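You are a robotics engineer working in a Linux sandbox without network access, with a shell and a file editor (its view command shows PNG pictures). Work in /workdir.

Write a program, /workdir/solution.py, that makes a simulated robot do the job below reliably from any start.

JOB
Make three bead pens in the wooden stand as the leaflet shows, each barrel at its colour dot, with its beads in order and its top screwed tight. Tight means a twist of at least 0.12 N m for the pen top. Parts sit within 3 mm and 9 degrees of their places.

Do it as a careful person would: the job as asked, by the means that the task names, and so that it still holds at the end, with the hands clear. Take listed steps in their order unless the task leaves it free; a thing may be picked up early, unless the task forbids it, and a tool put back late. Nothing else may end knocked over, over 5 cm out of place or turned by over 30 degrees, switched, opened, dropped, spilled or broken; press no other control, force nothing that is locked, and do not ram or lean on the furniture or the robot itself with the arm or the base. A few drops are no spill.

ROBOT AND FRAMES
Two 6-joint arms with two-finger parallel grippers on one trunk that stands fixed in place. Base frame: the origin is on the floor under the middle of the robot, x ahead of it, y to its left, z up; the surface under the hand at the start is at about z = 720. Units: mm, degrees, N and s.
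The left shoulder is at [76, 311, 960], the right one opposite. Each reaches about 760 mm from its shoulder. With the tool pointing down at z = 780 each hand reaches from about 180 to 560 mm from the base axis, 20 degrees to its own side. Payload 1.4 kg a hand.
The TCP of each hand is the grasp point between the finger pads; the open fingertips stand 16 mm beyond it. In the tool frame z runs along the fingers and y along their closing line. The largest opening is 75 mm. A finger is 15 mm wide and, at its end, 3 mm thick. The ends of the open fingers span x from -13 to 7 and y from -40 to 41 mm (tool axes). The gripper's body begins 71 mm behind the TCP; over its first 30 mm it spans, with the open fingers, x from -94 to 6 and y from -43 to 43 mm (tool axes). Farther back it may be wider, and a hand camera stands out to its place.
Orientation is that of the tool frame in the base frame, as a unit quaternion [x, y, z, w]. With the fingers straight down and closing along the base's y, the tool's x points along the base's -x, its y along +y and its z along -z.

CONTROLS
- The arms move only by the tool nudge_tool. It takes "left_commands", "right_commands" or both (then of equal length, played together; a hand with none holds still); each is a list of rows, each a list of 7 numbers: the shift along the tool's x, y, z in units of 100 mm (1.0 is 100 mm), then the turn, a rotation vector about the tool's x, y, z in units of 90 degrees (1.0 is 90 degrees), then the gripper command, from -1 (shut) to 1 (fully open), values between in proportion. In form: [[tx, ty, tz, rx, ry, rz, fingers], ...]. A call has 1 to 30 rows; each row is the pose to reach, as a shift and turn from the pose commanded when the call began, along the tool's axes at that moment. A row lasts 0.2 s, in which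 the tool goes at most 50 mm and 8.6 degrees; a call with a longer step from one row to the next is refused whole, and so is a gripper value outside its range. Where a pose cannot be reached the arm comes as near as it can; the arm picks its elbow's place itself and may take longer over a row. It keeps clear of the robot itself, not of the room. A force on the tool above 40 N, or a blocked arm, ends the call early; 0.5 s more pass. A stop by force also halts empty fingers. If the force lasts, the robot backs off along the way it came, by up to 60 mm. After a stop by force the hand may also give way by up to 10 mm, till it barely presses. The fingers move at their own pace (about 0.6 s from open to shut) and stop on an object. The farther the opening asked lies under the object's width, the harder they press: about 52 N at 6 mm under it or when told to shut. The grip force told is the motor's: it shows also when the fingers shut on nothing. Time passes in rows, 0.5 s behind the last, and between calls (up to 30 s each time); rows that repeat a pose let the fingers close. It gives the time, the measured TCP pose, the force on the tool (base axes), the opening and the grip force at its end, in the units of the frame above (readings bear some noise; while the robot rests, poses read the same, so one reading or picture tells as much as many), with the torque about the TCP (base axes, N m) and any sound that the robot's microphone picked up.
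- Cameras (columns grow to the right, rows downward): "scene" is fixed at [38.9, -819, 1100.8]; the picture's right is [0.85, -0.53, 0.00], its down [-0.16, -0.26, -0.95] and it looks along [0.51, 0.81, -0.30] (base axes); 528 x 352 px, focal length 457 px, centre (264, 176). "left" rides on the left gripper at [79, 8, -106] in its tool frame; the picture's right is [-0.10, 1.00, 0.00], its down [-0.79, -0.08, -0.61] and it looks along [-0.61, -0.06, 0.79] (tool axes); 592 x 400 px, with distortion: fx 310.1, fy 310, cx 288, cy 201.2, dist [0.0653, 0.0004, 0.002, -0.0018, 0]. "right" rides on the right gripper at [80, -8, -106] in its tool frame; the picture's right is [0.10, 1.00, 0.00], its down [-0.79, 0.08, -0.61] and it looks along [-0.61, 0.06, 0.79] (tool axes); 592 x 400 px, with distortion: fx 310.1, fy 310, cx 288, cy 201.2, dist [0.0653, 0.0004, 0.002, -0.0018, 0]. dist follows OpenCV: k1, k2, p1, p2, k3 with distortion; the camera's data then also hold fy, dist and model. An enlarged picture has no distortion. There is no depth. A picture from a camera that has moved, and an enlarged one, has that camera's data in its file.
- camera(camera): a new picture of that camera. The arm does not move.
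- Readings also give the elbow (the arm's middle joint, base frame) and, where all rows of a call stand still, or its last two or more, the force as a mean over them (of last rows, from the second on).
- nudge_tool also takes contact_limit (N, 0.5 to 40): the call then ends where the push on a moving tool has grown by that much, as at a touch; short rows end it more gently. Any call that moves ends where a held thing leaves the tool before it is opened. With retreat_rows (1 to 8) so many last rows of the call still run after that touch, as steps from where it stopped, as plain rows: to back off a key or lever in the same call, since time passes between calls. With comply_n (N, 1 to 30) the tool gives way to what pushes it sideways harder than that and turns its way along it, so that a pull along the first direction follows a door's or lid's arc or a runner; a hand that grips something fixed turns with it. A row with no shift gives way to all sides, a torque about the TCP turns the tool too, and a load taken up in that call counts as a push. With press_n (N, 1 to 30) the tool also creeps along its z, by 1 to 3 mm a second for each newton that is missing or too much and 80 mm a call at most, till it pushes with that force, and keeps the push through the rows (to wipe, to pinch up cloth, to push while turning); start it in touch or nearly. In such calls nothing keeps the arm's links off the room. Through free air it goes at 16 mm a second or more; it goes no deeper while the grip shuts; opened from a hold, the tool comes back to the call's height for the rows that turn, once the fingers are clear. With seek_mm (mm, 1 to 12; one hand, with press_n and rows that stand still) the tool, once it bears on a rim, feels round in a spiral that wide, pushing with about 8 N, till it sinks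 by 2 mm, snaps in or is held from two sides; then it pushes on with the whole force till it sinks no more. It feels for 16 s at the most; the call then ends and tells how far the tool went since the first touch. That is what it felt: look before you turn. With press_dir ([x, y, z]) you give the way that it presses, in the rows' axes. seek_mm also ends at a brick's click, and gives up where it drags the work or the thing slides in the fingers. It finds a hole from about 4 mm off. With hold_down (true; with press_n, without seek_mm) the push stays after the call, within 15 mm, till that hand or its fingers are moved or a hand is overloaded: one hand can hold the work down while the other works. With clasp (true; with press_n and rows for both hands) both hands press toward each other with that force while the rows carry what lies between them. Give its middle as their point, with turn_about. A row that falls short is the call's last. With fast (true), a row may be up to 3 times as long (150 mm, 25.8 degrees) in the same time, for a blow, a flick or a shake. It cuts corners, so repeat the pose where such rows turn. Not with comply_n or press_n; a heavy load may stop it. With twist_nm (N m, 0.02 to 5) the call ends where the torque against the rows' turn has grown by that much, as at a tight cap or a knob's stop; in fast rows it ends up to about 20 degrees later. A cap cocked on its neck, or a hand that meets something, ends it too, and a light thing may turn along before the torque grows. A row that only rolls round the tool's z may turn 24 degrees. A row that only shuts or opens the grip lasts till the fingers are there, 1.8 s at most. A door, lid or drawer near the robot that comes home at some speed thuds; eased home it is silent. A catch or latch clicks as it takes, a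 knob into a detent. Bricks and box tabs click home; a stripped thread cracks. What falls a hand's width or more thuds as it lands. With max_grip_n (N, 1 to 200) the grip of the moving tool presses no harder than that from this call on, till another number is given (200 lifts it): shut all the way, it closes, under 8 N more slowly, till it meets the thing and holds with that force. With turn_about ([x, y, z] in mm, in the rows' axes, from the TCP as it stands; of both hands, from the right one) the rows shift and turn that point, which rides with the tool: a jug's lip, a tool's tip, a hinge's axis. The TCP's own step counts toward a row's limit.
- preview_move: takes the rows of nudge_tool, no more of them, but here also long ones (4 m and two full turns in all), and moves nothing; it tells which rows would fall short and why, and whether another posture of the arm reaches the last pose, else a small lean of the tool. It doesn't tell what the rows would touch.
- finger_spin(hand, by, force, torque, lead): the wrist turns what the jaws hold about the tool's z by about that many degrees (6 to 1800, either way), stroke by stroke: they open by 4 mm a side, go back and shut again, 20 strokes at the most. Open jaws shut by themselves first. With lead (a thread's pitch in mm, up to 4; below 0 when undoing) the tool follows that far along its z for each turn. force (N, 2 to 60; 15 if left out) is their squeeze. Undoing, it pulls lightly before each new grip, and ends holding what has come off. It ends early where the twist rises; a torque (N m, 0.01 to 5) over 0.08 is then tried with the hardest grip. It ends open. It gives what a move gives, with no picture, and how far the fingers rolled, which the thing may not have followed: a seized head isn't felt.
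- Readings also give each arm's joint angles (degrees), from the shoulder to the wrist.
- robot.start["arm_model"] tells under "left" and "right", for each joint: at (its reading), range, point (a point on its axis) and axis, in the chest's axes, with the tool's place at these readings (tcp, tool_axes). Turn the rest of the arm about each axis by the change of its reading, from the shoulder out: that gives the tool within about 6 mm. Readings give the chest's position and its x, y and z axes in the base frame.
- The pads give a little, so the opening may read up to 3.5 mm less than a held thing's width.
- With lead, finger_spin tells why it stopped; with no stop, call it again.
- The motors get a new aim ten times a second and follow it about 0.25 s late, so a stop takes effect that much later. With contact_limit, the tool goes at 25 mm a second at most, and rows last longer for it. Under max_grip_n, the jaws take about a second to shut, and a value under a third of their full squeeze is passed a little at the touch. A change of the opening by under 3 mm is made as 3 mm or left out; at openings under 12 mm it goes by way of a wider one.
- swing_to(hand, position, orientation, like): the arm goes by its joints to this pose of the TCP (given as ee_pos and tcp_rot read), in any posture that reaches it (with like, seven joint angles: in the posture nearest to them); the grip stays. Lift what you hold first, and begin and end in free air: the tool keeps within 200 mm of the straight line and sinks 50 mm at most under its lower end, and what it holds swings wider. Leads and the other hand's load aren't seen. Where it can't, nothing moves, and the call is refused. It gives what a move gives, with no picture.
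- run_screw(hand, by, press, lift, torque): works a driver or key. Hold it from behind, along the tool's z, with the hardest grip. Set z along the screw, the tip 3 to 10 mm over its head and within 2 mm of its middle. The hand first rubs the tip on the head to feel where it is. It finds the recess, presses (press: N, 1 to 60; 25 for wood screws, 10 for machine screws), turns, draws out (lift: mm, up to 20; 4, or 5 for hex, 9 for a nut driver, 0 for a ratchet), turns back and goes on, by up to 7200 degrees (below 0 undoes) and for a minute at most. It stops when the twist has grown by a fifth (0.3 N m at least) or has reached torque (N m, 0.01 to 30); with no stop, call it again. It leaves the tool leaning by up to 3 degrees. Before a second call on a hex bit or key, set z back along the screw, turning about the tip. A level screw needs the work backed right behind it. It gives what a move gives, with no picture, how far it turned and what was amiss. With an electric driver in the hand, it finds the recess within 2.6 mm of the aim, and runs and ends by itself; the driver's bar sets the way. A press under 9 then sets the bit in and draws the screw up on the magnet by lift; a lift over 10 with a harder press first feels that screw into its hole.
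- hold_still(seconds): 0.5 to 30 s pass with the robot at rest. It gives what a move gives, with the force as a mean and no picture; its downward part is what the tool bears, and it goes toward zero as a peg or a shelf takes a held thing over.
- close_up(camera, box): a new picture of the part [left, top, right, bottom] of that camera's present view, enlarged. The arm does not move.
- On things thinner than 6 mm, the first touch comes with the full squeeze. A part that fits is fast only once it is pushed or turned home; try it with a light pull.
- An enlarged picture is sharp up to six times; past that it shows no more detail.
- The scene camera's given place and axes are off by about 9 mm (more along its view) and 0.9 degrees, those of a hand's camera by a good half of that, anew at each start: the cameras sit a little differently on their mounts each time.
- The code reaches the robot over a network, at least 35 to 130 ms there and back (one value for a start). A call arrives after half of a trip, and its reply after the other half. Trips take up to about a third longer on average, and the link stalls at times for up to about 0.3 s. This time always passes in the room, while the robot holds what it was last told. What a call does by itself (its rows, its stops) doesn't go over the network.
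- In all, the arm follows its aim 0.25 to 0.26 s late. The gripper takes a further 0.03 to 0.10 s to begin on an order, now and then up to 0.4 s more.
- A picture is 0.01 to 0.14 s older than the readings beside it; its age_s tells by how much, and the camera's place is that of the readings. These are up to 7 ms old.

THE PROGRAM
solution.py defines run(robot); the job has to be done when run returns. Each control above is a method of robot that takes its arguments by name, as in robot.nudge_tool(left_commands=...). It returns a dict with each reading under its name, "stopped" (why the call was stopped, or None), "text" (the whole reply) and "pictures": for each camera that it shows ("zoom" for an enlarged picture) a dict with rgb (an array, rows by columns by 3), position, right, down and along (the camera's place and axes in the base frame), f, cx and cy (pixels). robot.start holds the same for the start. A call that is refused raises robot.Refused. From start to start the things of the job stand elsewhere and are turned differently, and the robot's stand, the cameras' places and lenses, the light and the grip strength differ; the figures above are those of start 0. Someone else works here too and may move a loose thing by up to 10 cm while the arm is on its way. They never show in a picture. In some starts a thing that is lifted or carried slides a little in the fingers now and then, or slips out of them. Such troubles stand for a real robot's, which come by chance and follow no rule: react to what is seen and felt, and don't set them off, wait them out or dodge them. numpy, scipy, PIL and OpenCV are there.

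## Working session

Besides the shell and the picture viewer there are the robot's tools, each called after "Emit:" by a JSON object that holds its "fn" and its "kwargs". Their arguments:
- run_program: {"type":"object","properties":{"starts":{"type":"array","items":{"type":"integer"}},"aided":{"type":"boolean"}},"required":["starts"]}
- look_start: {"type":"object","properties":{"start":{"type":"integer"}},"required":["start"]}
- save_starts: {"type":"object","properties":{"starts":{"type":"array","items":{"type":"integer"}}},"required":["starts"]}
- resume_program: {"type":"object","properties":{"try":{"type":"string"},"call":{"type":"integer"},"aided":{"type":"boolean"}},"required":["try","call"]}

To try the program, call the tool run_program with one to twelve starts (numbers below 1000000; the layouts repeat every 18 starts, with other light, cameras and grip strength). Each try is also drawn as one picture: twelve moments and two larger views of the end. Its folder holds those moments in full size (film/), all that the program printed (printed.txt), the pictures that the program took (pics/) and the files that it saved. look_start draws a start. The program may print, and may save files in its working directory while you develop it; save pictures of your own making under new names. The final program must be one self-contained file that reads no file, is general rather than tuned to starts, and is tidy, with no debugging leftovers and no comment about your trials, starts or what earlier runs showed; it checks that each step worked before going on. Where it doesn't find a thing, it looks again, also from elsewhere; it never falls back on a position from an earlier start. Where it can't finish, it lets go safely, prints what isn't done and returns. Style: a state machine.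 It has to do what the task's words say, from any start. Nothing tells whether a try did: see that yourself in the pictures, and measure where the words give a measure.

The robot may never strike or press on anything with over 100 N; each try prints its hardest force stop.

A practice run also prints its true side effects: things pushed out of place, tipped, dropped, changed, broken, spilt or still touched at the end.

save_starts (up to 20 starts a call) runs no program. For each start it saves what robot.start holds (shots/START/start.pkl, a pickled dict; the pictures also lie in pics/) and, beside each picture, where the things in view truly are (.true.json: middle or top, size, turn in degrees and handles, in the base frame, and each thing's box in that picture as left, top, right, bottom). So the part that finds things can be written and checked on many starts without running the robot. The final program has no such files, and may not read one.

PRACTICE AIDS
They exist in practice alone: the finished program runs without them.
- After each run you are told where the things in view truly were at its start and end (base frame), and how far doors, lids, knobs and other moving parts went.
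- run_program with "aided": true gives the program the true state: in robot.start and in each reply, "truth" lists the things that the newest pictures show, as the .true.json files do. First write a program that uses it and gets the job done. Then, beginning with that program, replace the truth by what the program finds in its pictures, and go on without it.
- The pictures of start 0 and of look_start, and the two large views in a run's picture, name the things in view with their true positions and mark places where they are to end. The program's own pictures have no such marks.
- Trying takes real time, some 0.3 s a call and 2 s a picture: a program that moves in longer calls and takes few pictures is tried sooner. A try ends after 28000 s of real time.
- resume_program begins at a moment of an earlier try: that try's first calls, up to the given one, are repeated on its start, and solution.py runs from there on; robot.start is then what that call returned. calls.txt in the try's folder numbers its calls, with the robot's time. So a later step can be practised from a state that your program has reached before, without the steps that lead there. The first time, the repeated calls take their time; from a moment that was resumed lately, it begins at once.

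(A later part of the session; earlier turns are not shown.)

```bash
cd /workdir; cat src/00_head.py src/05_things.py src/10_arm.py
```

```text
"""Makes three bead pens in the wooden stand, in the order of the leaflet.

Units are mm and degrees, in the robot's base frame.
"""
import itertools
import re
from collections import Counter
from dataclasses import dataclass, field
from functools import cached_property

import cv2
import numpy as np
from scipy.spatial import cKDTree
from scipy.spatial.transform import Rotation

UP = np.array([0.0, 0.0, 1.0])


class Trouble(Exception):
    """A step did not work; the state machine decides what follows."""


def unit(v):
    return v / np.linalg.norm(v, axis=-1, keepdims=True)


def wrap(angle, period=360.0):
    return (angle + period / 2) % period - period / 2


def heading(v):
    return np.degrees(np.arctan2(v[..., 1], v[..., 0]))


def level(angle):
    """The level unit vector with this heading."""
    a = np.radians(angle)
    return np.stack([np.cos(a), np.sin(a), np.zeros_like(a)], axis=-1)


def turn(axis, angle):
    """Rotation matrices about one unit axis, for one angle or many."""
    x, y, z = axis
    cross = np.array([[0, -z, y], [z, 0, -x], [-y, x, 0]])
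    a = np.radians(np.asarray(angle, float))[..., None, None]
    return np.eye(3) + np.sin(a) * cross + (1 - np.cos(a)) * (cross @ cross)


def spin(rotvec):
    return Rotation.from_rotvec(rotvec, degrees=True).as_matrix()


def rotvec(matrix):
    return Rotation.from_matrix(matrix).as_rotvec(degrees=True)


def frame(axis):
    """The least turn that takes the upright to this axis."""
    hinge = np.cross(UP, axis) + [1e-9, 0, 0]
    return turn(unit(hinge), np.degrees(np.arccos(np.clip(axis[2], -1, 1))))


def circle(radius, z=0.0, count=24, start=0.0):
    return radius * level(start + np.arange(count) * 360 / count) + z * UP


def attitude(yaw, tilt):
    """Tool axes with level jaws and the fingers leaning from straight down toward the heading yaw."""
    return turn(UP, yaw) @ turn((0, -1, 0), tilt) @ np.diag([-1.0, 1.0, -1.0])


def yaw_and_tilt(axes):
    yaw = heading(axes[:, 1]) - 90
    return wrap(yaw), np.degrees(np.arctan2(axes[:, 2] @ level(yaw), -axes[2, 2]))


# ---------------------------------------------------------------- the things of the job

TABLE_Z = 720.0
MAT_Z = 726.0
BENCH = np.array([[140.0, -640.0], [760.0, 640.0]])


@dataclass(frozen=True)
class Shape:
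    """A part with its axis along z: the profile lists (radius, height above its middle)."""
    width: float
    height: float
    profile: tuple
    sides: int = 24

    def hull(self, facing=0.0):
        return np.vstack([circle(r, z, self.sides, facing + 180 / self.sides) for r, z in self.profile])

    @property
    def mouth(self):
        """How far from the middle the bore begins."""
        return self.height / 2 - 0.7


def mirrored(*profile):
    return tuple((r, side * z) for r, z in profile for side in (1, -1))


ROUND = Shape(16.0, 14.0, mirrored((8, 0), (7.7, 2.1), (6.9, 4.0), (5.6, 5.7), (3.9, 7)))
FACETED = Shape(16.0, 14.0, mirrored((9.1, 2.5), (5.2, 7)), 6)
FLAT = Shape(18.0, 8.0, mirrored((8.9, 2.0), (8.0, 2.9), (4.5, 4.1)))
CAP = Shape(12.0, 14.0, ((6.0, -7), (6.0, 4.5), (5.5, 5.8), (3.8, 6.6)), 12)
BORE = 1.9

# Shape and colour (relative to the mat) of each kind of loose part.
KINDS = {
    "white": (ROUND, (0.98, 1.02, 1.12)),
    "red": (ROUND, (0.80, 0.15, 0.17)),
    "blue": (ROUND, (0.20, 0.39, 0.89)),
    "yellow": (ROUND, (0.98, 0.89, 0.22)),
    "green": (ROUND, (0.29, 0.66, 0.35)),
    "pink": (FACETED, (0.99, 0.62, 0.86)),
    "teal": (FACETED, (0.16, 0.60, 0.65)),
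    "purple": (FACETED, (0.52, 0.29, 0.84)),
    "gold": (FLAT, (0.99, 0.90, 0.46)),
    "black": (FLAT, (0.21, 0.21, 0.24)),
    "top": (CAP, (0.85, 0.83, 0.86)),
}

# What goes on each barrel, from the bottom up.
LEAFLET = {
    "pink": ("white", "pink", "gold", "red", "top"),
    "teal": ("blue", "gold", "white", "teal", "top"),
    "purple": ("purple", "yellow", "green", "black", "top"),
}

STAND_TOP_Z = 766.0
RACK_TOP_Z = 750.0
SOCKET_FLOOR_Z = 732.0
SOCKET_RADIUS = 5.25
SOCKET_PITCH = 70.0
DOT_FROM_SOCKET = np.array([-27.0, 0.0, -15.0])
BARREL_RADIUS = 5.0
BARREL_LENGTH = 84.0
ROD_RADIUS = 1.5
ROD_LENGTH = 56.0
COLLAR = 4.0
NIB = 14.0

# Corners of what is fixed round the stand: x and y from its middle, z from the floor.
MAT = np.array([[-160, -419, TABLE_Z - 50], [116, 419, MAT_Z]])
TABLE = np.array([[-208, -900, TABLE_Z - 50], [400, 900, TABLE_Z]])
FIXTURES = np.array([
    [[-28, -106, MAT_Z], [28, 106, STAND_TOP_Z]],
    [[-35, -112, MAT_Z], [35, 112, MAT_Z + 10]],
    [[64, -347, MAT_Z], [96, -193, RACK_TOP_Z]],
    [[-90, 480, TABLE_Z], [170, 720, TABLE_Z + 110]],
    [[215, -900, TABLE_Z], [600, 900, TABLE_Z + 380]],
])
RACK = np.array([80.0, -270.0, MAT_Z])
PINS = np.array([(x, y, MAT_Z) for x in (-110, -50, 10) for y in (190, 245, 300)])

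# The slab that the arms stand on, and how far from it the robot wants its readings to stay.
PLATE = np.array([[-194, -424, 809], [155, 424, 855]])
PLATE_MARGIN = 11.0

# A finger in the tool's frame: the rear corner of its tip, and (z, x of its front edge, thickness) up to its root.
FINGERTIP = np.array([6.0, 1.4, 16.0])
HEEL = FINGERTIP * [1, 0, 1]
TIP_WIDTH = 11.0
FINGER = ((16, -5, 3), (12, -9, 4), (7, -14, 5.5), (0, -21, 7), (-7, -28, 9.5), (-14, -35, 13), (-21, -42, 16.5),
          (-29, -51, 20), (-36, -61, 23), (-44, -78, 27), (-51, -92, 29), (-62, -92, 29))

# The corners of a finger's last stretch, with y from its pad: first those of its tip.
FINGER_END = np.array([(6, 0, 16), (-6.5, 0, 16), (6, 3.5, 16), (-4.5, 3.5, 16),
                       (6, 0, -8), (-27.7, 0, -8), (6.5, 5.5, -8), (-27.5, 5.5, -8)])

# How far a held part may be from where it is thought to be, along its own camera's line of sight.
DEPTH_DOUBT = 2.5

# How far under its neck a barrel is carried.
BARREL_GRIP = 15.0

# Where between the pads a barrel is held still, and at which tilt and height.
HOLD_POINT = np.array([1.0, 0.0, 12.0])
HOLD_TILT = 71.0
HOLD_Z = 786.0

# How far below a top's middle the fingers reach when they turn it, and how wide they open to go back.
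TURN_RISE = 4.0
TURN_OPENING = 21.0

# The twist that makes a top tight (N m), how far it is turned on against that, and how far at most in all.
TIGHT = 0.12
FIRM_TURN = 230.0
MOST_TURN = 2300.0

# ---------------------------------------------------------------- arms

JOINTS = [0, 1, 3, 4, 5, 6]
BACKLASH = np.array([0.15, 0.04, 0.03, 0.03, 0.07, 0.05])
FRICTION_LAG = np.array([0.40, 1.20, 0.70, 0.85, 0.70, 0.70])
PULSE_LIMIT = np.array([0.0, 0.55, 0.45, 0.55, 0.55, 0.55])
FULL_OPENING = 75.0
STRETCHED = 68.0


class Chain:
    """Kinematics of one arm; every method takes one set of joint angles or many."""

    def __init__(self, model, chest, chest_axes):
        self.zero = np.array(model["at"])[JOINTS]
        self.limits = np.array(model["range"])[JOINTS]
        self.points = chest + np.array(model["point"])[JOINTS] @ chest_axes
        self.axes = unit(np.array(model["axis"])[JOINTS] @ chest_axes)
        self.tcp = chest + np.array(model["tcp"]) @ chest_axes
        self.tool = Rotation.from_matrix((np.array(model["tool_axes"]) @ chest_axes).T).as_matrix()
        self.base = self.points[0] * [1, 1, 0]

    def links(self, q):
        rot, shift = np.broadcast_to(np.eye(3), q.shape[:-1] + (3, 3)), 0.0
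        axes, points = [], []
        for j in range(6):
            axes.append(rot @ self.axes[j])
            points.append(rot @ self.points[j] + shift)
            rot = rot @ turn(self.axes[j], q[..., j] - self.zero[j])
            shift = points[j] - rot @ self.points[j]
        return rot @ self.tcp + shift, rot @ self.tool, np.stack(axes, -2), np.stack(points, -2)

    def pose(self, q):
        return self.links(q)[:2]

    def jacobian(self, q, point=np.zeros(3)):
        """Shift (mm) of a point of the tool and turn (degrees) of the tool per degree of each joint."""
        p, rot, axes, points = self.links(q)
        arms = (p + rot @ point)[..., None, :] - points
        return np.concatenate([np.radians(np.cross(axes, arms)), axes], -1).swapaxes(-1, -2)

    def load(self, q):
        """Rough torque of gravity on each joint, N m."""
        p, rot, axes, points = self.links(q)
        masses = [(1, 1.2, points[..., 1:3, :].mean(-2)), (2, 1.0, points[..., 2:4, :].mean(-2)),
                  (3, 0.45, points[..., 4, :]), (5, 1.0, p + rot @ [-35.0, 0.0, -110.0])]
        return sum((np.arange(6) <= last) * (axes * np.cross(at[..., None, :] - points, -UP)).sum(-1) * kg
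                   for last, kg, at in masses) * 9.81e-3

    def solve(self, p, rot):
        """Elbow-up joint angles for tool poses, and by how much they miss."""
        p, rot = np.asarray(p, float), np.asarray(rot, float)
        shape = np.broadcast_shapes(p.shape[:-1], rot.shape[:-2])
        q = np.broadcast_to([0.0, 25.0, 95.0, 30.0, 90.0, 0.0], shape + (6,)).copy()
        q[..., 0] = self.axes[0, 2] * heading(p - 120 * rot[..., 2] - self.base)
        weight = np.array([1, 1, 1, 4, 4, 4.0])
        for _ in range(40):
            at, axes = self.pose(q)
            twist = rotvec((rot @ axes.swapaxes(-1, -2)).reshape(-1, 3, 3)).reshape(shape + (3,))
            miss = np.concatenate([p - at, twist], -1) * weight
            if np.abs(miss).max() < 0.01:
                break
            jac = self.jacobian(q) * weight[:, None]
            normal = jac.swapaxes(-1, -2) @ jac + 0.02 * np.eye(6)
            step = np.linalg.solve(normal, jac.swapaxes(-1, -2) @ miss[..., None])[..., 0]
            step *= 25 / np.maximum(np.abs(step).max(-1, keepdims=True), 25)
            q = np.clip(q + step, self.limits[:, 0], self.limits[:, 1])
        return q, np.linalg.norm(miss, axis=-1)


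class Arm:
    """One arm with its gripper, driven joint by joint so that friction and sag can be made up for.

    q are the joint readings, aim the commanded joint angles, and errors the
    calibrated differences between the readings and the true arm. A wary arm
    asks before each move how far the robot would let it go.
    """

    # Joint offsets, joint flex, tool shift, camera shift, camera turn.
    USUAL_ERRORS = np.r_[np.zeros(6), 0, 0.04, 0.04, 0.3, 0.3, 0, np.zeros(9)]
    ERROR_SPREAD = np.r_[[0.7, 0.8, 1.0, 2.0, 2.0, 2.5], [1e-3, 0.05, 0.05, 0.4, 0.6, 1e-3],
                         [0.8] * 3, [6.0] * 3, [0.8] * 3]

    def __init__(self, robot, side):
        self.robot, self.side = robot, side
        self.sign = 1 if side == "left" else -1
        start = robot.start
        self.chain = Chain(start["arm_model"][side], np.array(start["chest position"]),
                           np.array(start["chest axes"]))
        picture, tool = start["pictures"][side], Rotation.from_quat(start[side + "_tcp_rot"]).as_matrix()
        self.lens = {key: picture[key] for key in ("f", "cx", "cy")}
        self.frame_size = np.array(picture["rgb"].shape[1::-1])
        self.mount_at = tool.T @ (picture["position"] - np.array(start[side + "_ee_pos"]))
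        self.mount_axes = tool.T @ camera_axes(picture)
        self.white = np.array([205.0, 197.0, 185.0])
        self.errors = self.USUAL_ERRORS.copy()
        self.lag = np.array([-FRICTION_LAG, FRICTION_LAG])
        self.kick = np.zeros((2, 6))
        self.slack = np.zeros(6)
        self.q = self.chain.zero.copy()
        self.aim = self.q.copy()
        self.in_step = self.creeping = self.wary = False
        self.read(start)
        self.opening = self.width

    # ---- readings

    def read(self, reply):
        self.reply = reply
        self.width = reply[self.side + "_grip_width"]
        self.squeeze = reply[self.side + "_grip_force"]
        self.force = np.array(reply[self.side + "_force"])
        self.torque = np.array(reply[self.side + "_ft_torque"])
        angles = np.array(reply[self.side + "_joint angles"])[JOINTS]
        axes = Rotation.from_quat(reply[self.side + "_tcp_rot"]).as_matrix()
        self.note(self.fit_joints(angles, np.array(reply[self.side + "_ee_pos"]), axes))

    def fit_joints(self, angles, p, axes, leeway=0.04):
        """The joint angles that agree best with their own readings and with that of the tool's pose."""
        at, rot = self.chain.pose(angles)
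        design = np.vstack([self.chain.jacobian(angles) / 0.06, np.eye(6) / leeway])
        miss = np.r_[p - at, rotvec(axes @ rot.T), np.zeros(6)] / 0.06
        return angles + np.linalg.lstsq(design, miss, rcond=None)[0]

    def note(self, q):
        self.slack = np.clip(self.slack + q - self.q, -BACKLASH, BACKLASH)
        self.q = q

    def bend(self, q, errors=None):
        errors = self.errors if errors is None else errors
        return errors[:6] + errors[6:12] * self.chain.load(q)

    def true_pose(self, q, errors=None):
        errors = self.errors if errors is None else errors
        p, rot = self.chain.pose(q + self.bend(q, errors))
        return p + rot @ errors[12:15], rot

    def camera_pose(self, q, errors=None):
        errors = self.errors if errors is None else errors
        p, rot = self.true_pose(q, errors)
        return p + rot @ (self.mount_at + errors[15:18]), rot @ self.mount_axes @ spin(errors[18:21])

    def pose(self):
        return self.true_pose(self.q - self.slack)

    @property
    def yaw(self):
        return yaw_and_tilt(self.pose()[1])[0]

    def locate(self, point):
        p, rot = self.pose()
        return p + rot @ point

    def joints_for(self, p, rot):
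        q, miss = self.chain.solve(p - rot @ self.errors[12:15], rot)
        return q - self.bend(q), miss

    # ---- commands

    def rows(self, aims):
        p0, rot0 = self.chain.pose(self.aim)
        p, rot = self.chain.pose(np.asarray(aims))
        jaws = np.full(len(p), np.clip(2 * self.opening / FULL_OPENING - 1, -1, 1))
        return np.c_[(p - p0) @ rot0 / 100, rotvec(rot0.T @ rot) / 90, jaws].tolist()

    def resync(self):
        """Makes the commanded pose known; where the robot refuses that, it is a guess until the next time."""
        self.aim = self.q + self.lag.mean(0)
        p, rot = self.chain.pose(self.aim)
        try:
            self.read(self.robot.swing_to(hand=self.side, position=p.tolist(),
                                          orientation=Rotation.from_matrix(rot).as_quat().tolist(),
                                          like=np.insert(self.aim, 2, 0).tolist()))
            self.in_step = True
        except self.robot.Refused:
            self.in_step = False

    def allowed(self, aims):
        """How many of these aims the robot would reach before it holds the arm back."""
        text = self.robot.preview_move(**{self.side + "_commands": self.rows(aims)})["text"]
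        short = re.search(r"fall short: row (\d+)", text)
        return int(short[1]) - 1 if short else len(aims)

    def play(self, aims, **options):
        """Runs the joint aims as rows; tells whether all of them were reached."""
        aims = np.clip(aims, self.chain.limits[:, 0] + 0.2, self.chain.limits[:, 1] - 0.2)
        rows, last = [], self.aim
        for aim in aims:
            (p0, p1), (rot0, rot1) = self.chain.pose(np.array([last, aim]))
            count = int(max(np.linalg.norm(p1 - p0) / 45, np.linalg.norm(rotvec(rot0.T @ rot1)) / 7.8)) + 1
            rows += [last + (aim - last) * k / count for k in range(1, count + 1)]
            last = aim
        for first in range(0, len(rows), 30):
            batch = rows[first:first + 30]
            count = self.allowed(batch) if self.wary else len(batch)
            whole = count == len(batch)
            if not whole:
                batch = batch[:min(count, 28)] + [([self.aim] + batch)[count]] * 2
            reply = self.robot.nudge_tool(**{self.side + "_commands": self.rows(batch)}, **options)
            self.aim = batch[-1]
            self.read(reply)
            if reply["stopped"] or "out of reach" in reply["text"]:
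                self.resync()
                return False
            if not whole:
                return False
        return True

    def rest(self):
        """Lets the arm come to rest after a longer move, and reads where it has got to."""
        if self.creeping:
            self.read(self.robot.hold_still(seconds=0.5))
            self.creeping = False

    def follow(self, path, opening=None, **options):
        """Follows a joint path, leading each joint by its friction lag; the fingers go to opening first."""
        aims, at, way = [], self.q.copy(), np.zeros(6)
        if opening is not None:
            self.opening, aims = opening, [self.aim] * 2
        for q in path:
            moves = np.abs(q - at) > 0.2
            way = np.where(moves, np.sign(q - at), way)
            at = np.where(moves, q, at)
            aims.append(q + self.lead(way))
        before, self.creeping = self.q, True
        if not self.play(aims + [aims[-1]] * 2, **options):
            return False
        for j in np.flatnonzero(way):
            if len(path) < 3 or abs(path[-1][j] - path[-3][j]) > 0.3:
                if abs(self.q[j] - before[j]) > 0.3:
                    self.learn(j, way[j], self.aim[j] - self.q[j], 0.4)
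                    self.slack[j] = way[j] * BACKLASH[j]
        return True

    def lead(self, way):
        return self.lag.mean(0) + way * (self.lag[1] - self.lag[0]) / 2

    def learn(self, j, way, lag, rate):
        change = rate * np.clip(lag - self.lag[int(way > 0), j], -0.8, 0.8)
        self.lag[int(way > 0), j] += change
        self.lag[int(way < 0), j] += change / 2
        middle, half = self.lag[:, j].mean(), np.ptp(self.lag[:, j]) / 2
        self.lag[:, j] = middle + np.array([-1, 1]) * np.clip(half, 0.5 * FRICTION_LAG[j], 1.7 * FRICTION_LAG[j])

    def resting_aim(self):
        """The nearest aim at which no joint is about to slip."""
        middle, half = self.lag.mean(0), (self.lag[1] - self.lag[0]) / 2
        return self.q + middle + np.clip(self.aim - self.q - middle, -0.3 * half, 0.3 * half)

    def trim(self, step):
        """Turns joints by small steps: a short pulse makes a stuck joint slip only a little."""
        way, before = np.sign(step), self.q
        side = (way > 0).astype(int), np.arange(6)
        rest, edge = self.resting_aim(), self.q + self.lead(way)
        large = np.abs(step) > PULSE_LIMIT
        small = (way != 0) & ~large
        pulse = rest + (edge + way * self.kick[side] + step - rest) / 0.62
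        held = np.where(large, edge + step - 0.08 * way * FRICTION_LAG, rest)
        after = np.where(large, edge + step - 0.4 * way * FRICTION_LAG, rest + step / 2)
        aims = [held] * (3 * large.any()) + [np.where(small, pulse, held), after, after]
        if not self.play(aims):
            return False
        moved = (self.q - before) * way
        for j in np.flatnonzero(large):
            self.learn(j, way[j], held[j] - self.q[j], 0.5)
        short = np.where(moved < 0.04, 0.18, np.clip(0.6 * (np.abs(step) - moved), -0.25, 0.1))
        self.kick[side] = np.clip(self.kick[side] + small * short, -0.6, 0.8)
        for j in np.flatnonzero((way == 0) & (np.abs(self.q - before) > 0.12)):
            self.lag[:, j] -= np.clip(self.q[j] - before[j], -0.25, 0.25)
        return True

    def settle(self, goal, axes, point=np.zeros(3), way=UP, across=0.6, along=1.0, tries=14):
        """Brings a point of the tool to goal, within one tolerance along way and one across it."""
        scale = np.eye(6) / 2.5
        scale[:3, :3] = np.outer(way, way) / along + (np.eye(3) - np.outer(way, way)) / across
        effort = np.array([5.0, 2.5, 2.5, 0.8, 0.6, 1.0])
        least = np.array([0.25, 0.08, 0.12, 0.04, 0.04, 0.4])
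        for _ in range(tries):
            p, rot = self.pose()
            miss = scale @ np.r_[goal - p - rot @ point, rotvec(axes @ rot.T)]
            rise = miss[:3] @ way
            if max(np.linalg.norm(miss[:3] - rise * way), abs(rise), np.abs(miss[3:]).max() / 1.3) < 1:
                return True
            jac = scale @ self.chain.jacobian(self.q, point)
            free = np.ones(6, bool)
            while True:
                step = np.linalg.solve((jac * free).T @ (jac * free) + np.diag(0.1 * effort ** 2),
                                       (jac * free).T @ miss)
                worth = np.where(free, np.abs(step) / least, np.inf)
                if worth.min() > 1 or free.sum() == 1:
                    break
                free[worth.argmin()] = False
            if not self.trim(step + np.sign(step) * BACKLASH - free * self.slack):
                return False
        return False

    def arc(self, point, q=None):
        """How a point of the tool moves when the shoulder alone lowers it by 1 mm."""
        way = self.chain.jacobian(self.q if q is None else q, point)[:3, 1]
        return way / -way[2]

    def dip(self, depth, point, pace=2.5, again=False):
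        """Lowers a point of the tool by the shoulder alone, so that no other joint slips; tells how far it went."""
        shoulder, height = np.arange(6) == 1, self.locate(point)[2]
        step = shoulder * depth / -self.chain.jacobian(self.q, point)[2, 1]
        edge = np.where(shoulder, self.q + self.lead(np.sign(step)), self.resting_aim())
        if self.q[2] < STRETCHED:
            edge[2] = self.q[2] - 0.25 * np.sign(depth)
        edge = self.aim if again else edge
        shares = np.linspace(0, 1, int(abs(depth) / pace) + 2)[1:]
        self.play([edge + share * step for share in np.r_[shares, 1.0]])
        return height - self.locate(point)[2]

    def hover(self, goal, rot, point, height, across, along=2.5):
        """Brings a point of the tool to where a dip by height will take it to goal."""
        arc = self.arc(point, self.joints_for(goal - rot @ point, rot)[0])
        gate = goal - height * arc
        if np.linalg.norm(self.locate(point) - gate) > 8:
            self.go((gate - rot @ point, *yaw_and_tilt(rot)), pace=6)
        return self.settle(gate, rot, point, unit(arc), across, along)

    def sink(self, depth, point, patience=3):
        """Dips by depth even if the shoulder starts late; tells whether nothing stopped it."""
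        gone = self.dip(depth, point, pace=2.0)
        while gone < depth - 0.8 and patience:
            step = self.dip(3.0, point, again=True)
            gone, patience = gone + step, patience - (step < 1.2)
        return patience > 0

    def touch_down(self, point, z):
        """Sinks a point of the tool to a height, and on from there until something stops it."""
        self.dip(max(self.locate(point)[2] - z, 0.5), point, pace=2.0)
        stalls = 0
        while stalls < (1 if self.force[2] > 3.5 else 3) and self.locate(point)[2] > z - 12:
            stalls = stalls + 1 if self.dip(3.0, point, again=True) < 1.2 else 0

    def route(self, stops, pace=25.0):
        """Joint path through (position, yaw, tilt) stops, curving round the arm's base, and its misses."""
        def polar(p, yaw, tilt):
            out = p - self.chain.base
            return np.array([np.hypot(*out[:2]), heading(out), p[2], wrap(yaw - heading(out)), tilt])

        p, rot = self.pose()
        last, knots = polar(p, *yaw_and_tilt(rot)), []
        for stop in stops:
            knot = polar(*stop)
            change = knot - last
            length = np.linalg.norm([change[0], np.radians(change[1]) * knot[0], change[2]])
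            count = int(max(length / pace, np.hypot(change[1] + change[3], change[4]) / 5.5)) + 1
            knots += [last + change * k / count for k in range(1, count + 1)]
            last = knot
        radius, azimuth, z, yaw, tilt = np.array(knots).T
        points = self.chain.base + radius[:, None] * level(azimuth) + z[:, None] * UP
        return self.joints_for(points, attitude(azimuth + yaw, tilt))

    def go(self, *stops, pace=25.0, **options):
        return self.follow(self.route(stops, pace)[0], **options)

    def shift(self, step, pace=10.0):
        p, rot = self.pose()
        return self.go((p + step, *yaw_and_tilt(rot)), pace=pace)

    def pivot(self, centre, point, yaw, tilt, **options):
        """Turns the tool about the upright through centre, where a point of it stays; gives how far it may turn."""
        start = self.yaw
        sweep = wrap(yaw - start)
        rot = attitude(start + np.linspace(0, sweep, int(abs(sweep) / 7) + 2)[1:], tilt)
        whole = self.follow(self.joints_for(centre - rot @ point, rot)[0], **options)
        return yaw if whole else self.yaw - 3 * np.sign(sweep)

    def grip(self, opening, **options):
        self.opening = opening
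        return self.play([self.resting_aim()] * 3, **options)

    def twist(self, centre):
        """The torque on the tool about the upright through centre, N m."""
        return self.torque[2] + np.cross(self.pose()[0] - centre, self.force)[2] / 1000

    # ---- pictures

    def look(self, zoom=1.0, at=None, centre=None):
        """A picture without distortion, enlarged round a point of the room or a pixel of the full view."""
        self.rest()
        half = self.frame_size / zoom / 2
        if at is not None:
            p, axes = self.camera_pose(self.q - self.slack)
            local = (at - p) @ axes
            centre = [self.lens["cx"], self.lens["cy"]] + self.lens["f"] * local[:2] / max(local[2], 1.0)
        centre = np.clip(half if centre is None else centre, half, self.frame_size - half)
        box = np.rint(np.r_[centre - half, centre + half]).astype(int).tolist()
        picture = self.robot.close_up(camera=self.side, box=box)["pictures"]["zoom"]
        rot = camera_axes(picture) @ self.mount_axes.T
        crept = self.fit_joints(self.q, picture["position"] - rot @ self.mount_at, rot, 0.5)
        if np.abs(crept - self.q).max() > 0.1:
            self.note(crept)
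        return View(self, self.q - self.slack, picture)


def camera_axes(picture):
    return Rotation.from_matrix(np.c_[picture["right"], picture["down"], picture["along"]]).as_matrix()
```

```bash
cd /workdir; cat src/20_view.py src/30_find.py
```

```text
# ---------------------------------------------------------------- pictures

class View:
    """A picture of a hand camera, placed in the room by that arm's present calibration."""

    def __init__(self, arm, q, picture):
        self.arm, self.q = arm, q
        self.rgb = np.asarray(picture["rgb"])
        self.f = picture["f"]
        self.centre = np.array([picture["cx"], picture["cy"]]) - 0.5
        self.size = np.array(self.rgb.shape[1::-1])
        self.place()

    def place(self):
        self.at, self.axes = self.arm.camera_pose(self.q)

    def project(self, points):
        local = (points - self.at) @ self.axes
        return self.centre + self.f * local[..., :2] / np.maximum(local[..., 2:], 1.0)

    def ray(self, pixels):
        flat = (np.asarray(pixels, float) - self.centre) / self.f
        return unit(np.concatenate([flat, np.ones_like(flat[..., :1])], -1) @ self.axes.T)

    def on_level(self, pixels, z):
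        ray = self.ray(pixels)
        return self.at + ray * ((z - self.at[2]) / np.minimum(ray[..., 2:], -1e-3))

    def planes(self, pixel):
        """The upright and the sloping plane through a pixel's ray, each as its normal and a point."""
        ray = self.ray(pixel)
        right = unit(np.cross(ray, UP))
        return [(right, self.at), (np.cross(right, ray), self.at)]

    def scale(self, point):
        """Pixels per mm at a point."""
        return self.f / np.maximum((point - self.at) @ self.axes[:, 2], 1.0)

    def shows(self, points, margin=0.0):
        """Whether points lie in the picture, with a margin in mm."""
        pixels, border = self.project(points), margin * self.scale(points)[..., None]
        return np.all((pixels >= border) & (pixels <= self.size - 1 - border), axis=-1)

    def warp(self, corner, across, down, shape):
        """The picture on a flat grid of the room, in units of the mat's colour."""
        lens = np.array([[self.f, 0, self.centre[0]], [0, self.f, self.centre[1]], [0, 0, 1]])
        grid = lens @ self.axes.T @ np.c_[across, down, corner - self.at]
        middle = corner + across * shape[0] / 2 + down * shape[1] / 2
        shrink = self.scale(middle) * np.linalg.norm(across)
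        rgb = self.rgb.astype(np.float32)
        if shrink > 1.3:
            rgb = cv2.GaussianBlur(rgb, (0, 0), 0.4 * shrink)
        flat = cv2.warpPerspective(rgb, grid, tuple(int(n) for n in shape),
                                   flags=cv2.INTER_LINEAR | cv2.WARP_INVERSE_MAP, borderMode=cv2.BORDER_REPLICATE)
        return flat / np.float32(self.arm.white)


class Plan:
    """A view laid onto a level plane of the room."""

    def __init__(self, view, z, detail, bounds=BENCH):
        self.view, self.detail = view, detail
        corners = view.on_level(np.array([[0, 0], [1, 0], [0, 1], [1, 1]]) * (view.size - 1), z)[:, :2]
        low, high = np.clip(corners.min(0), *bounds), np.clip(corners.max(0), *bounds)
        self.corner = np.r_[low, z]
        shape = np.maximum((high - low) * detail, 8)
        self.image = view.warp(self.corner, np.array([1, 0, 0]) / detail, np.array([0, 1, 0]) / detail, shape)

    def points(self, columns, rows):
        return self.corner + np.stack([columns, rows, np.zeros_like(rows)], -1) / self.detail

    def peaks(self, score, least, apart, margin):
        """The places of the score's peaks, the highest first."""
        size = 2 * int(apart * self.detail) + 1
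        rows, columns = np.nonzero((score > least) & (score >= cv2.dilate(score, np.ones((size, size)))))
        order = np.argsort(-score[rows, columns])
        points = self.points(columns[order], rows[order])
        return points[self.view.shows(points, margin)]


class Patch:
    """The part of a view round a point, seen square on, upright and at a fixed scale.

    Places in it are given in mm to the right of and above that point.
    """

    def __init__(self, view, point, half=(20.0, 20.0), detail=4.0):
        self.view, self.point, self.detail = view, point, detail
        self.distance = np.linalg.norm(point - view.at)
        self.along = (point - view.at) / self.distance
        self.right = unit(np.cross(self.along, UP))
        self.up = np.cross(self.right, self.along)
        self.middle = np.rint(np.array(half) * detail)
        self.image = view.warp(self.room(self.middle * [-1, 1] / detail), self.right / detail,
                               -self.up / detail, 2 * self.middle + 1)

    def room(self, places):
        return self.point + places[..., :1] * self.right + places[..., 1:] * self.up

    def flat(self, points):
        out = points - self.view.at
        return np.stack([out @ self.right, out @ self.up], -1) * (self.distance / (out @ self.along))[..., None]

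    def pixel(self, places):
        return self.view.project(self.room(places))

    def sample(self, places, image=None):
        image = self.image if image is None else image
        grid = np.float32(self.middle + places * [1, -1] * self.detail).reshape(1, -1, 2)
        values = cv2.remap(image, grid, None, cv2.INTER_LINEAR, borderMode=cv2.BORDER_REPLICATE)
        return values.reshape(places.shape[:-1] + image.shape[2:])

    def blurred(self, mm):
        return cv2.GaussianBlur(self.image, (0, 0), mm * self.detail)

    def shifted(self, image, places, reach):
        """For each place the square of the image round it."""
        span = int(reach * self.detail)
        padded = np.pad(image, [(span, span)] * 2 + [(0, 0)] * (image.ndim - 2), mode="edge")
        at = np.clip(np.rint(self.middle + places * [1, -1] * self.detail), 0, 2 * self.middle).astype(int)
        return np.array([padded[row:row + 2 * span + 1, column:column + 2 * span + 1] for column, row in at])

    def summit(self, score):
        """The shift at which a square of scores is highest, and that score."""
        at, best = summit(score)
        return (at - len(score) // 2) * [1, -1] / self.detail, best

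    @cached_property
    def slopes(self):
        """The structure tensor of the colours (right-right, right-up, up-up)."""
        down, across = np.gradient(self.blurred(1 / self.detail) * self.detail, axis=(0, 1))
        return np.stack([(across * across).mean(-1), -(across * down).mean(-1), (down * down).mean(-1)], -1)

    def outside(self, places):
        """An image that is 0 within a polygon and 1 outside it."""
        mask = np.ones(self.image.shape[:2], np.float32)
        return cv2.fillPoly(mask, [np.int32(np.rint(self.middle + places * [1, -1] * self.detail))], 0)

    def edges(self, places, normals, reach, faint=0.04):
        """For each place and each shift, how clear an edge with that place's normal shows there."""
        xx, xy, yy = np.moveaxis(self.shifted(self.slopes, places, reach), -1, 0)
        nx, ny = np.float32(normals).T[:, :, None, None]
        square = nx * nx * xx + 2 * nx * ny * xy + ny * ny * yy
        strength = np.sqrt(xx + yy)
        return np.clip(3 * square / (xx + yy + 1e-9) - 2, 0, 1) * strength / (strength + faint)

    def match(self, places, normals, reach):
        """The shift at which an outline lies best on the edges, and the share of it that does."""
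        return self.summit(self.edges(places, normals, reach).mean(0))


def summit(score):
    """Column and row of the highest score, between the pixels, and that score."""
    row, column = np.unravel_index(score.argmax(), score.shape)
    near = np.pad(score, 1, mode="reflect")[row:row + 3, column:column + 3]
    fine = [(a - c) / min(2 * (a - 2 * b + c), -1e-9) for a, b, c in (near[1], near[:, 1])]
    return np.array([column, row]) + fine, score[row, column]


def moved(planes, shift):
    return [(normal, at + shift) for normal, at in planes]


def meeting(planes, guess, leeway=(8.0, 8.0, 8.0)):
    """The point that lies best on the planes, and near the guess where they leave it free."""
    normals = np.array([normal for normal, _ in planes])
    misses = np.array([normal @ (at - guess) for normal, at in planes])
    return guess + np.linalg.solve(normals.T @ normals + np.diag((0.3 / np.array(leeway)) ** 2), normals.T @ misses)


def rim(places, count=56):
    """Evenly spaced points on the convex outline of places, and their outward normals."""
    hull = cv2.convexHull(np.float32(places))[:, 0].astype(float)
    hull = np.vstack([hull, hull[:1]])
    run = np.r_[0, np.cumsum(np.linalg.norm(np.diff(hull, axis=0), axis=1))]

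    def walk(lead):
        stops = (np.arange(count) + lead) % count * run[-1] / count
        return np.c_[np.interp(stops, run, hull[:, 0]), np.interp(stops, run, hull[:, 1])]

    return walk(0), unit(walk(0.4) - walk(-0.4)) @ np.array([[0, -1], [1, 0]])


def beyond(outline, places):
    """How far places lie outside a convex outline."""
    points, normals = outline
    return ((places[:, None] - points) * normals).sum(-1).max(1)

# ---------------------------------------------------------------- finding things in a view

@dataclass
class Seen:
    """A thing in a view: anchor is the point of it that shows at pixel."""
    kind: str
    view: View
    pixel: np.ndarray
    anchor: np.ndarray
    score: float
    axis: np.ndarray = None


def mat_colour(views):
    pixels = np.vstack([view.rgb[::4, ::4].reshape(-1, 3) for view in views]).astype(float)
    plain = (pixels.min(1) > 0.72 * pixels.max(1)) & (pixels.max(1) > 70)
    return np.median(pixels[plain], 0)


def colour_gap(colours, reference):
    """How unlike two colours are, with little weight on their brightness."""
    gap = np.log(colours + 0.15) - np.log(np.asarray(reference) + 0.15)
    shade = gap.mean(-1, keepdims=True)
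    return np.linalg.norm(gap - 0.72 * shade, axis=-1)


def likeness(colours, reference, haze=0.15):
    """1 where the hue and depth of a colour are the reference's, 0 for greys and other hues."""
    tint, wanted = (np.log(c + haze) - np.log(c + haze).mean(-1, keepdims=True)
                    for c in (colours, np.float32(reference)))
    share = tint @ wanted / (wanted @ wanted)
    stray = np.linalg.norm(tint - share[..., None] * wanted, axis=-1) / np.linalg.norm(wanted)
    return np.clip(share - 0.8 * stray, 0, 0.7) / 0.7


def dark_spots(view, z, radius, least):
    """Places on a level where a dark disc of this radius has a brighter ring all round it."""
    plan = Plan(view, z, 4 / radius)
    light = np.log(cv2.GaussianBlur(plan.image.max(-1), (0, 0), 1.5) + 0.06)
    ring = np.zeros((15, 15), np.uint8)
    cv2.circle(ring, (7, 7), 7, 1)
    return plan.peaks(cv2.erode(light, ring) - light, least, 2 * radius, 1.8 * radius)


def lumps(view):
    """Places on the mat where something small and compact shows."""
    plan = Plan(view, MAT_Z + 7, 1.5)
    down, across = np.gradient(cv2.GaussianBlur(plan.image, (0, 0), 0.8), axis=(0, 1))
    xx, xy, yy = (cv2.GaussianBlur((a * b).mean(-1), (0, 0), 7) for a, b in
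                  ((across, across), (across, down), (down, down)))
    return plan.peaks(np.sqrt(np.abs((xx + yy) / 2 - np.hypot((xx - yy) / 2, xy))), 0.008, 8, 6)


def hole_in(patch, mouth, radius, reach):
    """Where a dark upright hole near mouth shows in the patch, and how much darker than its rim it is."""
    def ring(size):
        return patch.flat(mouth + circle(size * radius, count=20))

    light = patch.blurred(radius / 8).max(-1)
    inner, outer = (patch.shifted(np.sqrt(light), ring(size), reach).mean(0) for size in (0.75, 1.3))
    shift, _ = patch.summit(outer - inner)
    dark, bright = (patch.sample(ring(size) + shift, light) + 0.06 for size in (0.5, 1.7))
    return patch.flat(mouth) + shift, np.log(np.quantile(bright, 0.1) / np.median(dark))


def fit_outline(patch, centre, shape, reach, axis=UP):
    """The shift, the score and the facing at which a part's outline fits best."""
    facings = np.arange(0, 60, 10) if shape is FACETED and abs(axis[2]) > 0.9 else [heading(axis)]
    return max((patch.match(*rim(patch.flat(centre + shape.hull(facing) @ frame(axis).T)), reach) + (facing,)
                for facing in facings), key=lambda fit: fit[1])


def fit_pair(patch, hulls, reach):
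    """The shift and the score at which the common outline of two things fits best."""
    rims = [np.array(rim(patch.flat(hull))) for hull in hulls]
    bare = [own[:, beyond(other, own[0]) > 0] for own, other in zip(rims, rims[::-1])]
    return patch.match(*np.hstack(bare), reach)


def body_colour(patch, place, radius):
    return np.median(patch.sample(place + np.vstack([circle(k * radius)[:, :2] for k in (0.4, 0.6, 0.8)])), 0)


def upright_bead(view, mouth):
    """The bead whose hole shows near mouth, or None."""
    patch = Patch(view, mouth, (20, 22))
    place, depth = hole_in(patch, mouth, BORE, 1.5)
    if depth < 0.5:
        return None
    pixel, best = patch.pixel(place), None
    colour = body_colour(patch, place + patch.flat(mouth - 5 * UP), 6.5)
    for kind, (shape, reference) in KINDS.items():
        gap = colour_gap(colour, reference)
        if gap < 0.45 and shape is not CAP:
            anchor = view.on_level(pixel, MAT_Z + shape.height / 2 + shape.mouth)
            score = fit_outline(patch, anchor - shape.mouth * UP, shape, 0.75)[1] - 0.35 * gap
            if best is None or score > best.score:
                best = Seen(kind, view, pixel, anchor, score, UP)
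    return best if best and best.score > 0.3 and view.shows(best.anchor - 4 * UP, 6) else None


def upright_beads(view):
    beads = (upright_bead(view, mouth) for mouth in dark_spots(view, MAT_Z + 12, BORE, 0.25)[:25])
    return [bead for bead in beads if bead]


def part_near(view, kind, centre, reach):
    """A part of this kind that lies any way up, by its outline and its colour; or None."""
    shape, reference = KINDS[kind]
    patch = Patch(view, centre, (14 + reach, 15 + reach))
    if shape in (ROUND, FACETED):
        shift, score = patch.match(*rim(circle(7.8)[:, :2]), reach)
    else:
        shift, score, _ = fit_outline(patch, centre, shape, reach)
    if score < 0.25 or colour_gap(body_colour(patch, shift, 0.4 * shape.width), reference) > 0.4:
        return None
    if shape is CAP:
        light = patch.sample(shift + np.vstack([circle(r)[:, :2] for r in (1.5, 3, 4.5)])).mean(-1)
        if light.std() < 0.12 * light.mean():
            return None
        fits = [fit_outline(patch, centre, CAP, reach, lying)[:2] for lying in level(np.arange(0, 180, 15))]
        shift, score = max(fits + [(shift, score)], key=lambda fit: fit[1])
    if score < 0.33 or not view.shows(patch.room(shift), 8):
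        return None
    return Seen(kind, view, patch.pixel(shift), view.on_level(patch.pixel(shift), centre[2]), score)


def likely_places(view, kind):
    """Where a view shows a blob of a kind's colour or, for the grey kinds, any lump."""
    reference = KINDS[kind][1]
    if np.ptp(reference) < 0.2:
        return lumps(view)
    plan = Plan(view, MAT_Z + 7, 1.0)
    like = likeness(plan.image, reference)
    return plan.peaks(cv2.GaussianBlur(like, (0, 0), 3) - cv2.GaussianBlur(like, (0, 0), 12), 0.25, 8, 6)


def resting_axis(sightings, shape):
    """The axis of a part in close views, toward its upper or closed end, and how well its outline then fits."""
    slopes = {ROUND: (35, 46, 57, 68, 79, 90), FACETED: (51, 90)}.get(shape, (90,))
    axes = [UP, -UP] + [turn(UP, yaw) @ turn((0, 1, 0), slope) @ UP for slope in slopes for yaw in range(0, 360, 10)]
    outlines, holes = np.zeros((2, len(axes)))
    for seen in sightings:
        patch = Patch(seen.view, seen.anchor, detail=6.0)
        light = patch.blurred(0.25).max(-1) + 0.06
        for k, axis in enumerate(axes):
            shift, score, _ = fit_outline(patch, seen.anchor, shape, 1.5, axis)
            outlines[k] += score / len(sightings)
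            for end in (-1,) if shape is CAP else (-1, 1):
                rings = (seen.anchor + circle(size * BORE, end * shape.mouth) @ frame(axis).T for size in (0.5, 1.6))
                inner, outer = (patch.sample(patch.flat(ring) + shift, light) for ring in rings)
                hole = np.clip(np.log(np.quantile(outer, 0.2) / np.median(inner)), 0, 0.8) - 0.2
                holes[k] += hole * np.clip(-3 * end * axis @ patch.along - 0.5, 0, 1) / len(sightings)
    best = np.argmax(outlines + holes / (1 if shape is ROUND else 3))
    dbg('  axis', np.round(axes[best], 2).tolist(), outlines[best], holes[best], outlines[:2])
    return axes[best] if shape is CAP or axes[best][2] > -0.5 else UP, outlines[best]


def likest(colour, kinds, most):
    """The kind that has this colour, or None."""
    gap, kind = min((colour_gap(colour, KINDS[kind][1]), kind) for kind in kinds)
    return kind if gap < most else None


def sockets(view):
    """The holes of the stand, each named after the colour of its dot."""
    found = []
    for mouth in dark_spots(view, STAND_TOP_Z - 1, SOCKET_RADIUS, 0.6)[:8]:
        patch = Patch(view, mouth, (30, 45))
        place, depth = hole_in(patch, mouth, SOCKET_RADIUS, 2.5)
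        wood = patch.sample(place + patch.flat(mouth + circle(13.0)))
        if depth < 0.7 or np.quantile(colour_gap(wood, (1.0, 0.72, 0.42)), 0.8) > 0.3:
            continue
        pixel = patch.pixel(place)
        anchor = view.on_level(pixel, STAND_TOP_Z - 1)
        dot = anchor + DOT_FROM_SOCKET + np.linspace(-14, 14, 15)[:, None] * UP
        colours = patch.sample(patch.flat(dot))
        colour = np.median(colours[np.argsort(colours[:, 2] / colours.sum(1))[-5:]], 0)
        kind = likest(colour * 0.9 / colour.max(), LEAFLET, 0.5)
        if kind and view.shows(dot[7], 5):
            found.append(Seen(kind + " socket", view, pixel, anchor, depth))
    return found


def barrel_near(view, kind, end, reach, axis=-UP, leans=(0,)):
    """The end of a barrel's coloured part, which runs from there along axis; or None."""
    patch = Patch(view, end, (36 + reach, 36 + reach) if len(leans) > 1 else (12 + reach, 34 + reach))
    like, best = likeness(patch.blurred(0.2), KINDS[kind][1], 0.05), (0.25, None, None)
    for lean in leans:
        way = turn(patch.along, lean) @ axis
        side = unit(np.cross(patch.along, way))
        arc = np.radians(np.linspace(-55, 55, 10))[:, None]
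        outward = np.vstack([np.repeat([side, -side], 12, 0), np.sin(arc) * side + np.cos(arc) * np.cross(side, way)
                             * -np.sign(np.cross(side, way) @ patch.along)])
        lengths = np.r_[np.tile(np.linspace(2, 32, 12), 2), np.zeros(10)]
        places = patch.flat(end + BARREL_RADIUS * outward + lengths[:, None] * way)
        normals = unit(patch.flat(end + np.vstack([outward[:24], np.tile(-way, (10, 1))])))
        inner, outer = (patch.shifted(like, places + k * normals, reach) for k in (-0.9, 0.9))
        shift, step = patch.summit((inner - outer).mean(0))
        body = patch.sample(patch.flat(end + np.arange(8, 32, 3)[:, None] * way) + shift, like)
        if step > best[0] and np.median(body) > 0.5:
            best = step, patch.pixel(shift), way
    step, pixel, way = best
    if way is None or not view.shows(end, 8):
        return None
    return Seen(kind + " barrel", view, pixel, view.on_level(pixel, end[2]), step, way)


def barrels_near(view, neck):
    """The upright barrels that have their necks level with this one and within 150 mm of it."""
    plan = Plan(view, neck[2], 1.0, neck[:2] + [[-150], [150]])
    levels = [view.warp(plan.corner - down * UP, *np.eye(3)[:2], plan.image.shape[1::-1])
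              for down in (-12, 6, 14, 22, 30, 38)]
    found = []
    for kind in LEAFLET:
        like = [likeness(image, KINDS[kind][1]) for image in levels]
        score = cv2.GaussianBlur(np.min(like[1:], 0) - like[0], (0, 0), 1.5)
        barrels = [barrel_near(view, kind, point, 8) for point in plan.peaks(score, 0.3, 20, 8)[:3]]
        found += sorted(filter(None, barrels), key=lambda seen: seen.score)[-1:]
    return found


def fingertip(view, side, width):
    """One fingertip against a light ground; its anchor is in the tool's frame."""
    detail = 6
    tip = FINGERTIP * [1, side, 1] + [0, side * width / 2, 0]
    p, rot = view.arm.true_pose(view.q)
    corner, outward, back = p + rot @ (tip + [0, -20 * side, 26]), side * rot[:, 1] / detail, -rot[:, 2] / detail
    light = view.warp(corner, outward, back, (40 * detail, 52 * detail)).max(-1)
    ground = cv2.dilate(cv2.GaussianBlur(light, (0, 0), 2), np.ones((15, 15)))
    dark = np.clip((0.85 - light / np.maximum(ground, 0.5)) / 0.55, 0, 1)
    _, labels = cv2.connectedComponents(np.uint8(dark > 0.5))
    dark *= cv2.dilate(np.uint8(np.isin(labels, labels[-1]) & (labels > 0)), np.ones((7, 7)))
    y, z = np.meshgrid(np.arange(-30, 31) / detail, np.arange(-24, 31) / detail)
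    wedge = np.clip(0.5 + 2.5 * np.minimum.reduce([z, 1.4 + 0.28 * z - y, 1.4 + 0.12 * z + y]), 0, 1)
    misfit = cv2.matchTemplate(dark, np.float32(wedge), cv2.TM_SQDIFF) / wedge.sum()
    (column, row), score = summit(-misfit)
    if score < -0.25:
        return None
    return Seen("tip", view, view.project(corner + (column + 30) * outward + (row + 24) * back), tip, 1 + score)


def rod_near(view, tip, length, reach, end=True):
    """The tip of an upright rod of which so much is bare, or None. Without its end in view only sideways."""
    patch = Patch(view, tip, (6 + reach, length + 8), detail=7.0)
    drop, best = -patch.flat(tip - length * UP)[1], (0, None)
    for lean in np.arange(-0.06, 0.061, 0.02) if length > 12 else [0.0]:
        def sides(heights):
            places = np.array([(lean * h + side * ROD_RADIUS, h) for h in heights for side in (-1, 1)])
            return patch.edges(places, np.tile([1, 0], (len(places), 1)), reach, 0.08).reshape(len(heights), 2, -1)

        score = sides(np.linspace(-drop, -1.5, 12)).mean(0).prod(0) ** 0.5
        side = int(np.sqrt(len(score)))
        if end:
            dome = level(np.arange(30, 151, 20))[:, :2]
            cap = patch.edges(dome * [1.3, 1.5] - [0, 1.4], dome, reach, 0.08).mean(0).ravel()
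            score = 0.7 * score + 0.3 * cap - 0.25 * sides(np.linspace(0.6, 2.4, 4)).mean((0, 1))
        else:
            score = score - np.repeat(np.abs(np.arange(side) - side // 2), side)
        shift, score = patch.summit(score.reshape(side, side))
        best = max(best, (score, shift), key=lambda fit: fit[0])
    return Seen("rod", view, patch.pixel(best[1]), tip, best[0]) if best[0] > 0.45 else None


def finger_ends(width):
    """The corners of both fingers' last stretch, in the tool's frame."""
    return (FINGER_END + [0, width / 2, 0]) * np.array([[[1, 1, 1]], [[1, -1, 1]]])


def finger_likeness(patch, sure):
    """1 where a patch is as dark and as dull as a finger, which is known to show at the sure places."""
    image = patch.blurred(0.25)
    red, green, blue = np.moveaxis(image, -1, 0)
    hue, tint = (green - np.minimum(red, blue)) / (green + 0.1), np.ptp(image, axis=-1) / (image.max(-1) + 0.1)
    hue = hue - np.clip(np.median(patch.sample(sure, hue)), 0, 0.08)
    return np.clip([(0.09 - hue) / 0.07, (0.42 - tint) / 0.15, (0.75 - green) / 0.25], 0, 1).prod(0)


def fingers_near(patch, p, rot, width, part):
    """The shift at which a hand's fingers fit best round a part's outline, a score, and the nearer one's outline."""
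    reach, near = 12, 1 if (patch.view.at - p) @ rot[:, 1] > 0 else -1
    ends = p + finger_ends(width)[::near] @ rot.T
    rims = [np.array(rim(patch.flat(end), 120)) for end in ends]
    tips = [outline[:, np.linalg.norm(outline[0] - patch.flat(end[:4].mean(0)), axis=1) < 18]
            for outline, end in zip(rims, ends)]
    places, normals = np.hstack([tip[:, np.minimum(beyond(other, tip[0]), beyond(part, tip[0])) > 1]
                                 for tip, other in zip(tips, rims[::-1])])
    like = finger_likeness(patch, patch.flat(ends[0][4:].mean(0)) + circle(4)[:, :2])
    steps = [patch.shifted(like, places - k * normals, reach) - patch.shifted(like, places + k * normals, reach)
             for k in (0.5, 2.0)]
    shift, score = patch.summit(np.mean(steps, (0, 1)) + patch.edges(*tips[0], reach, 0.02).mean(0))
    return shift, score / 2, rims[0][0] + 0.6 * rims[0][1] + shift


def arc_near(patch, centre, shape, axis, cover, weight):
    """The shift and score of as much of a part's outline as is not covered; a 2 x 2 weight counts against shifts."""
    reach, fits, bare = 6, [], patch.outside(cover)
    steps = np.linspace(-reach, reach, 2 * int(reach * patch.detail) + 1)
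    shifts = np.stack(np.meshgrid(steps, -steps), -1)
    unlikely = 0.1 * (shifts @ weight * shifts).sum(-1)
    for facing in np.arange(0, 60, 10) if shape is FACETED else [0]:
        places, normals = rim(patch.flat(centre + shape.hull(facing) @ frame(axis).T))
        shows = patch.shifted(bare, places, reach)
        clear = ((patch.edges(places, normals, reach, 0.02) - 0.25) * shows).sum(0)
        fits.append(patch.summit(clear / np.sqrt(shows.sum(0) + 4) - unlikely))
    return max(fits, key=lambda fit: fit[1])
```

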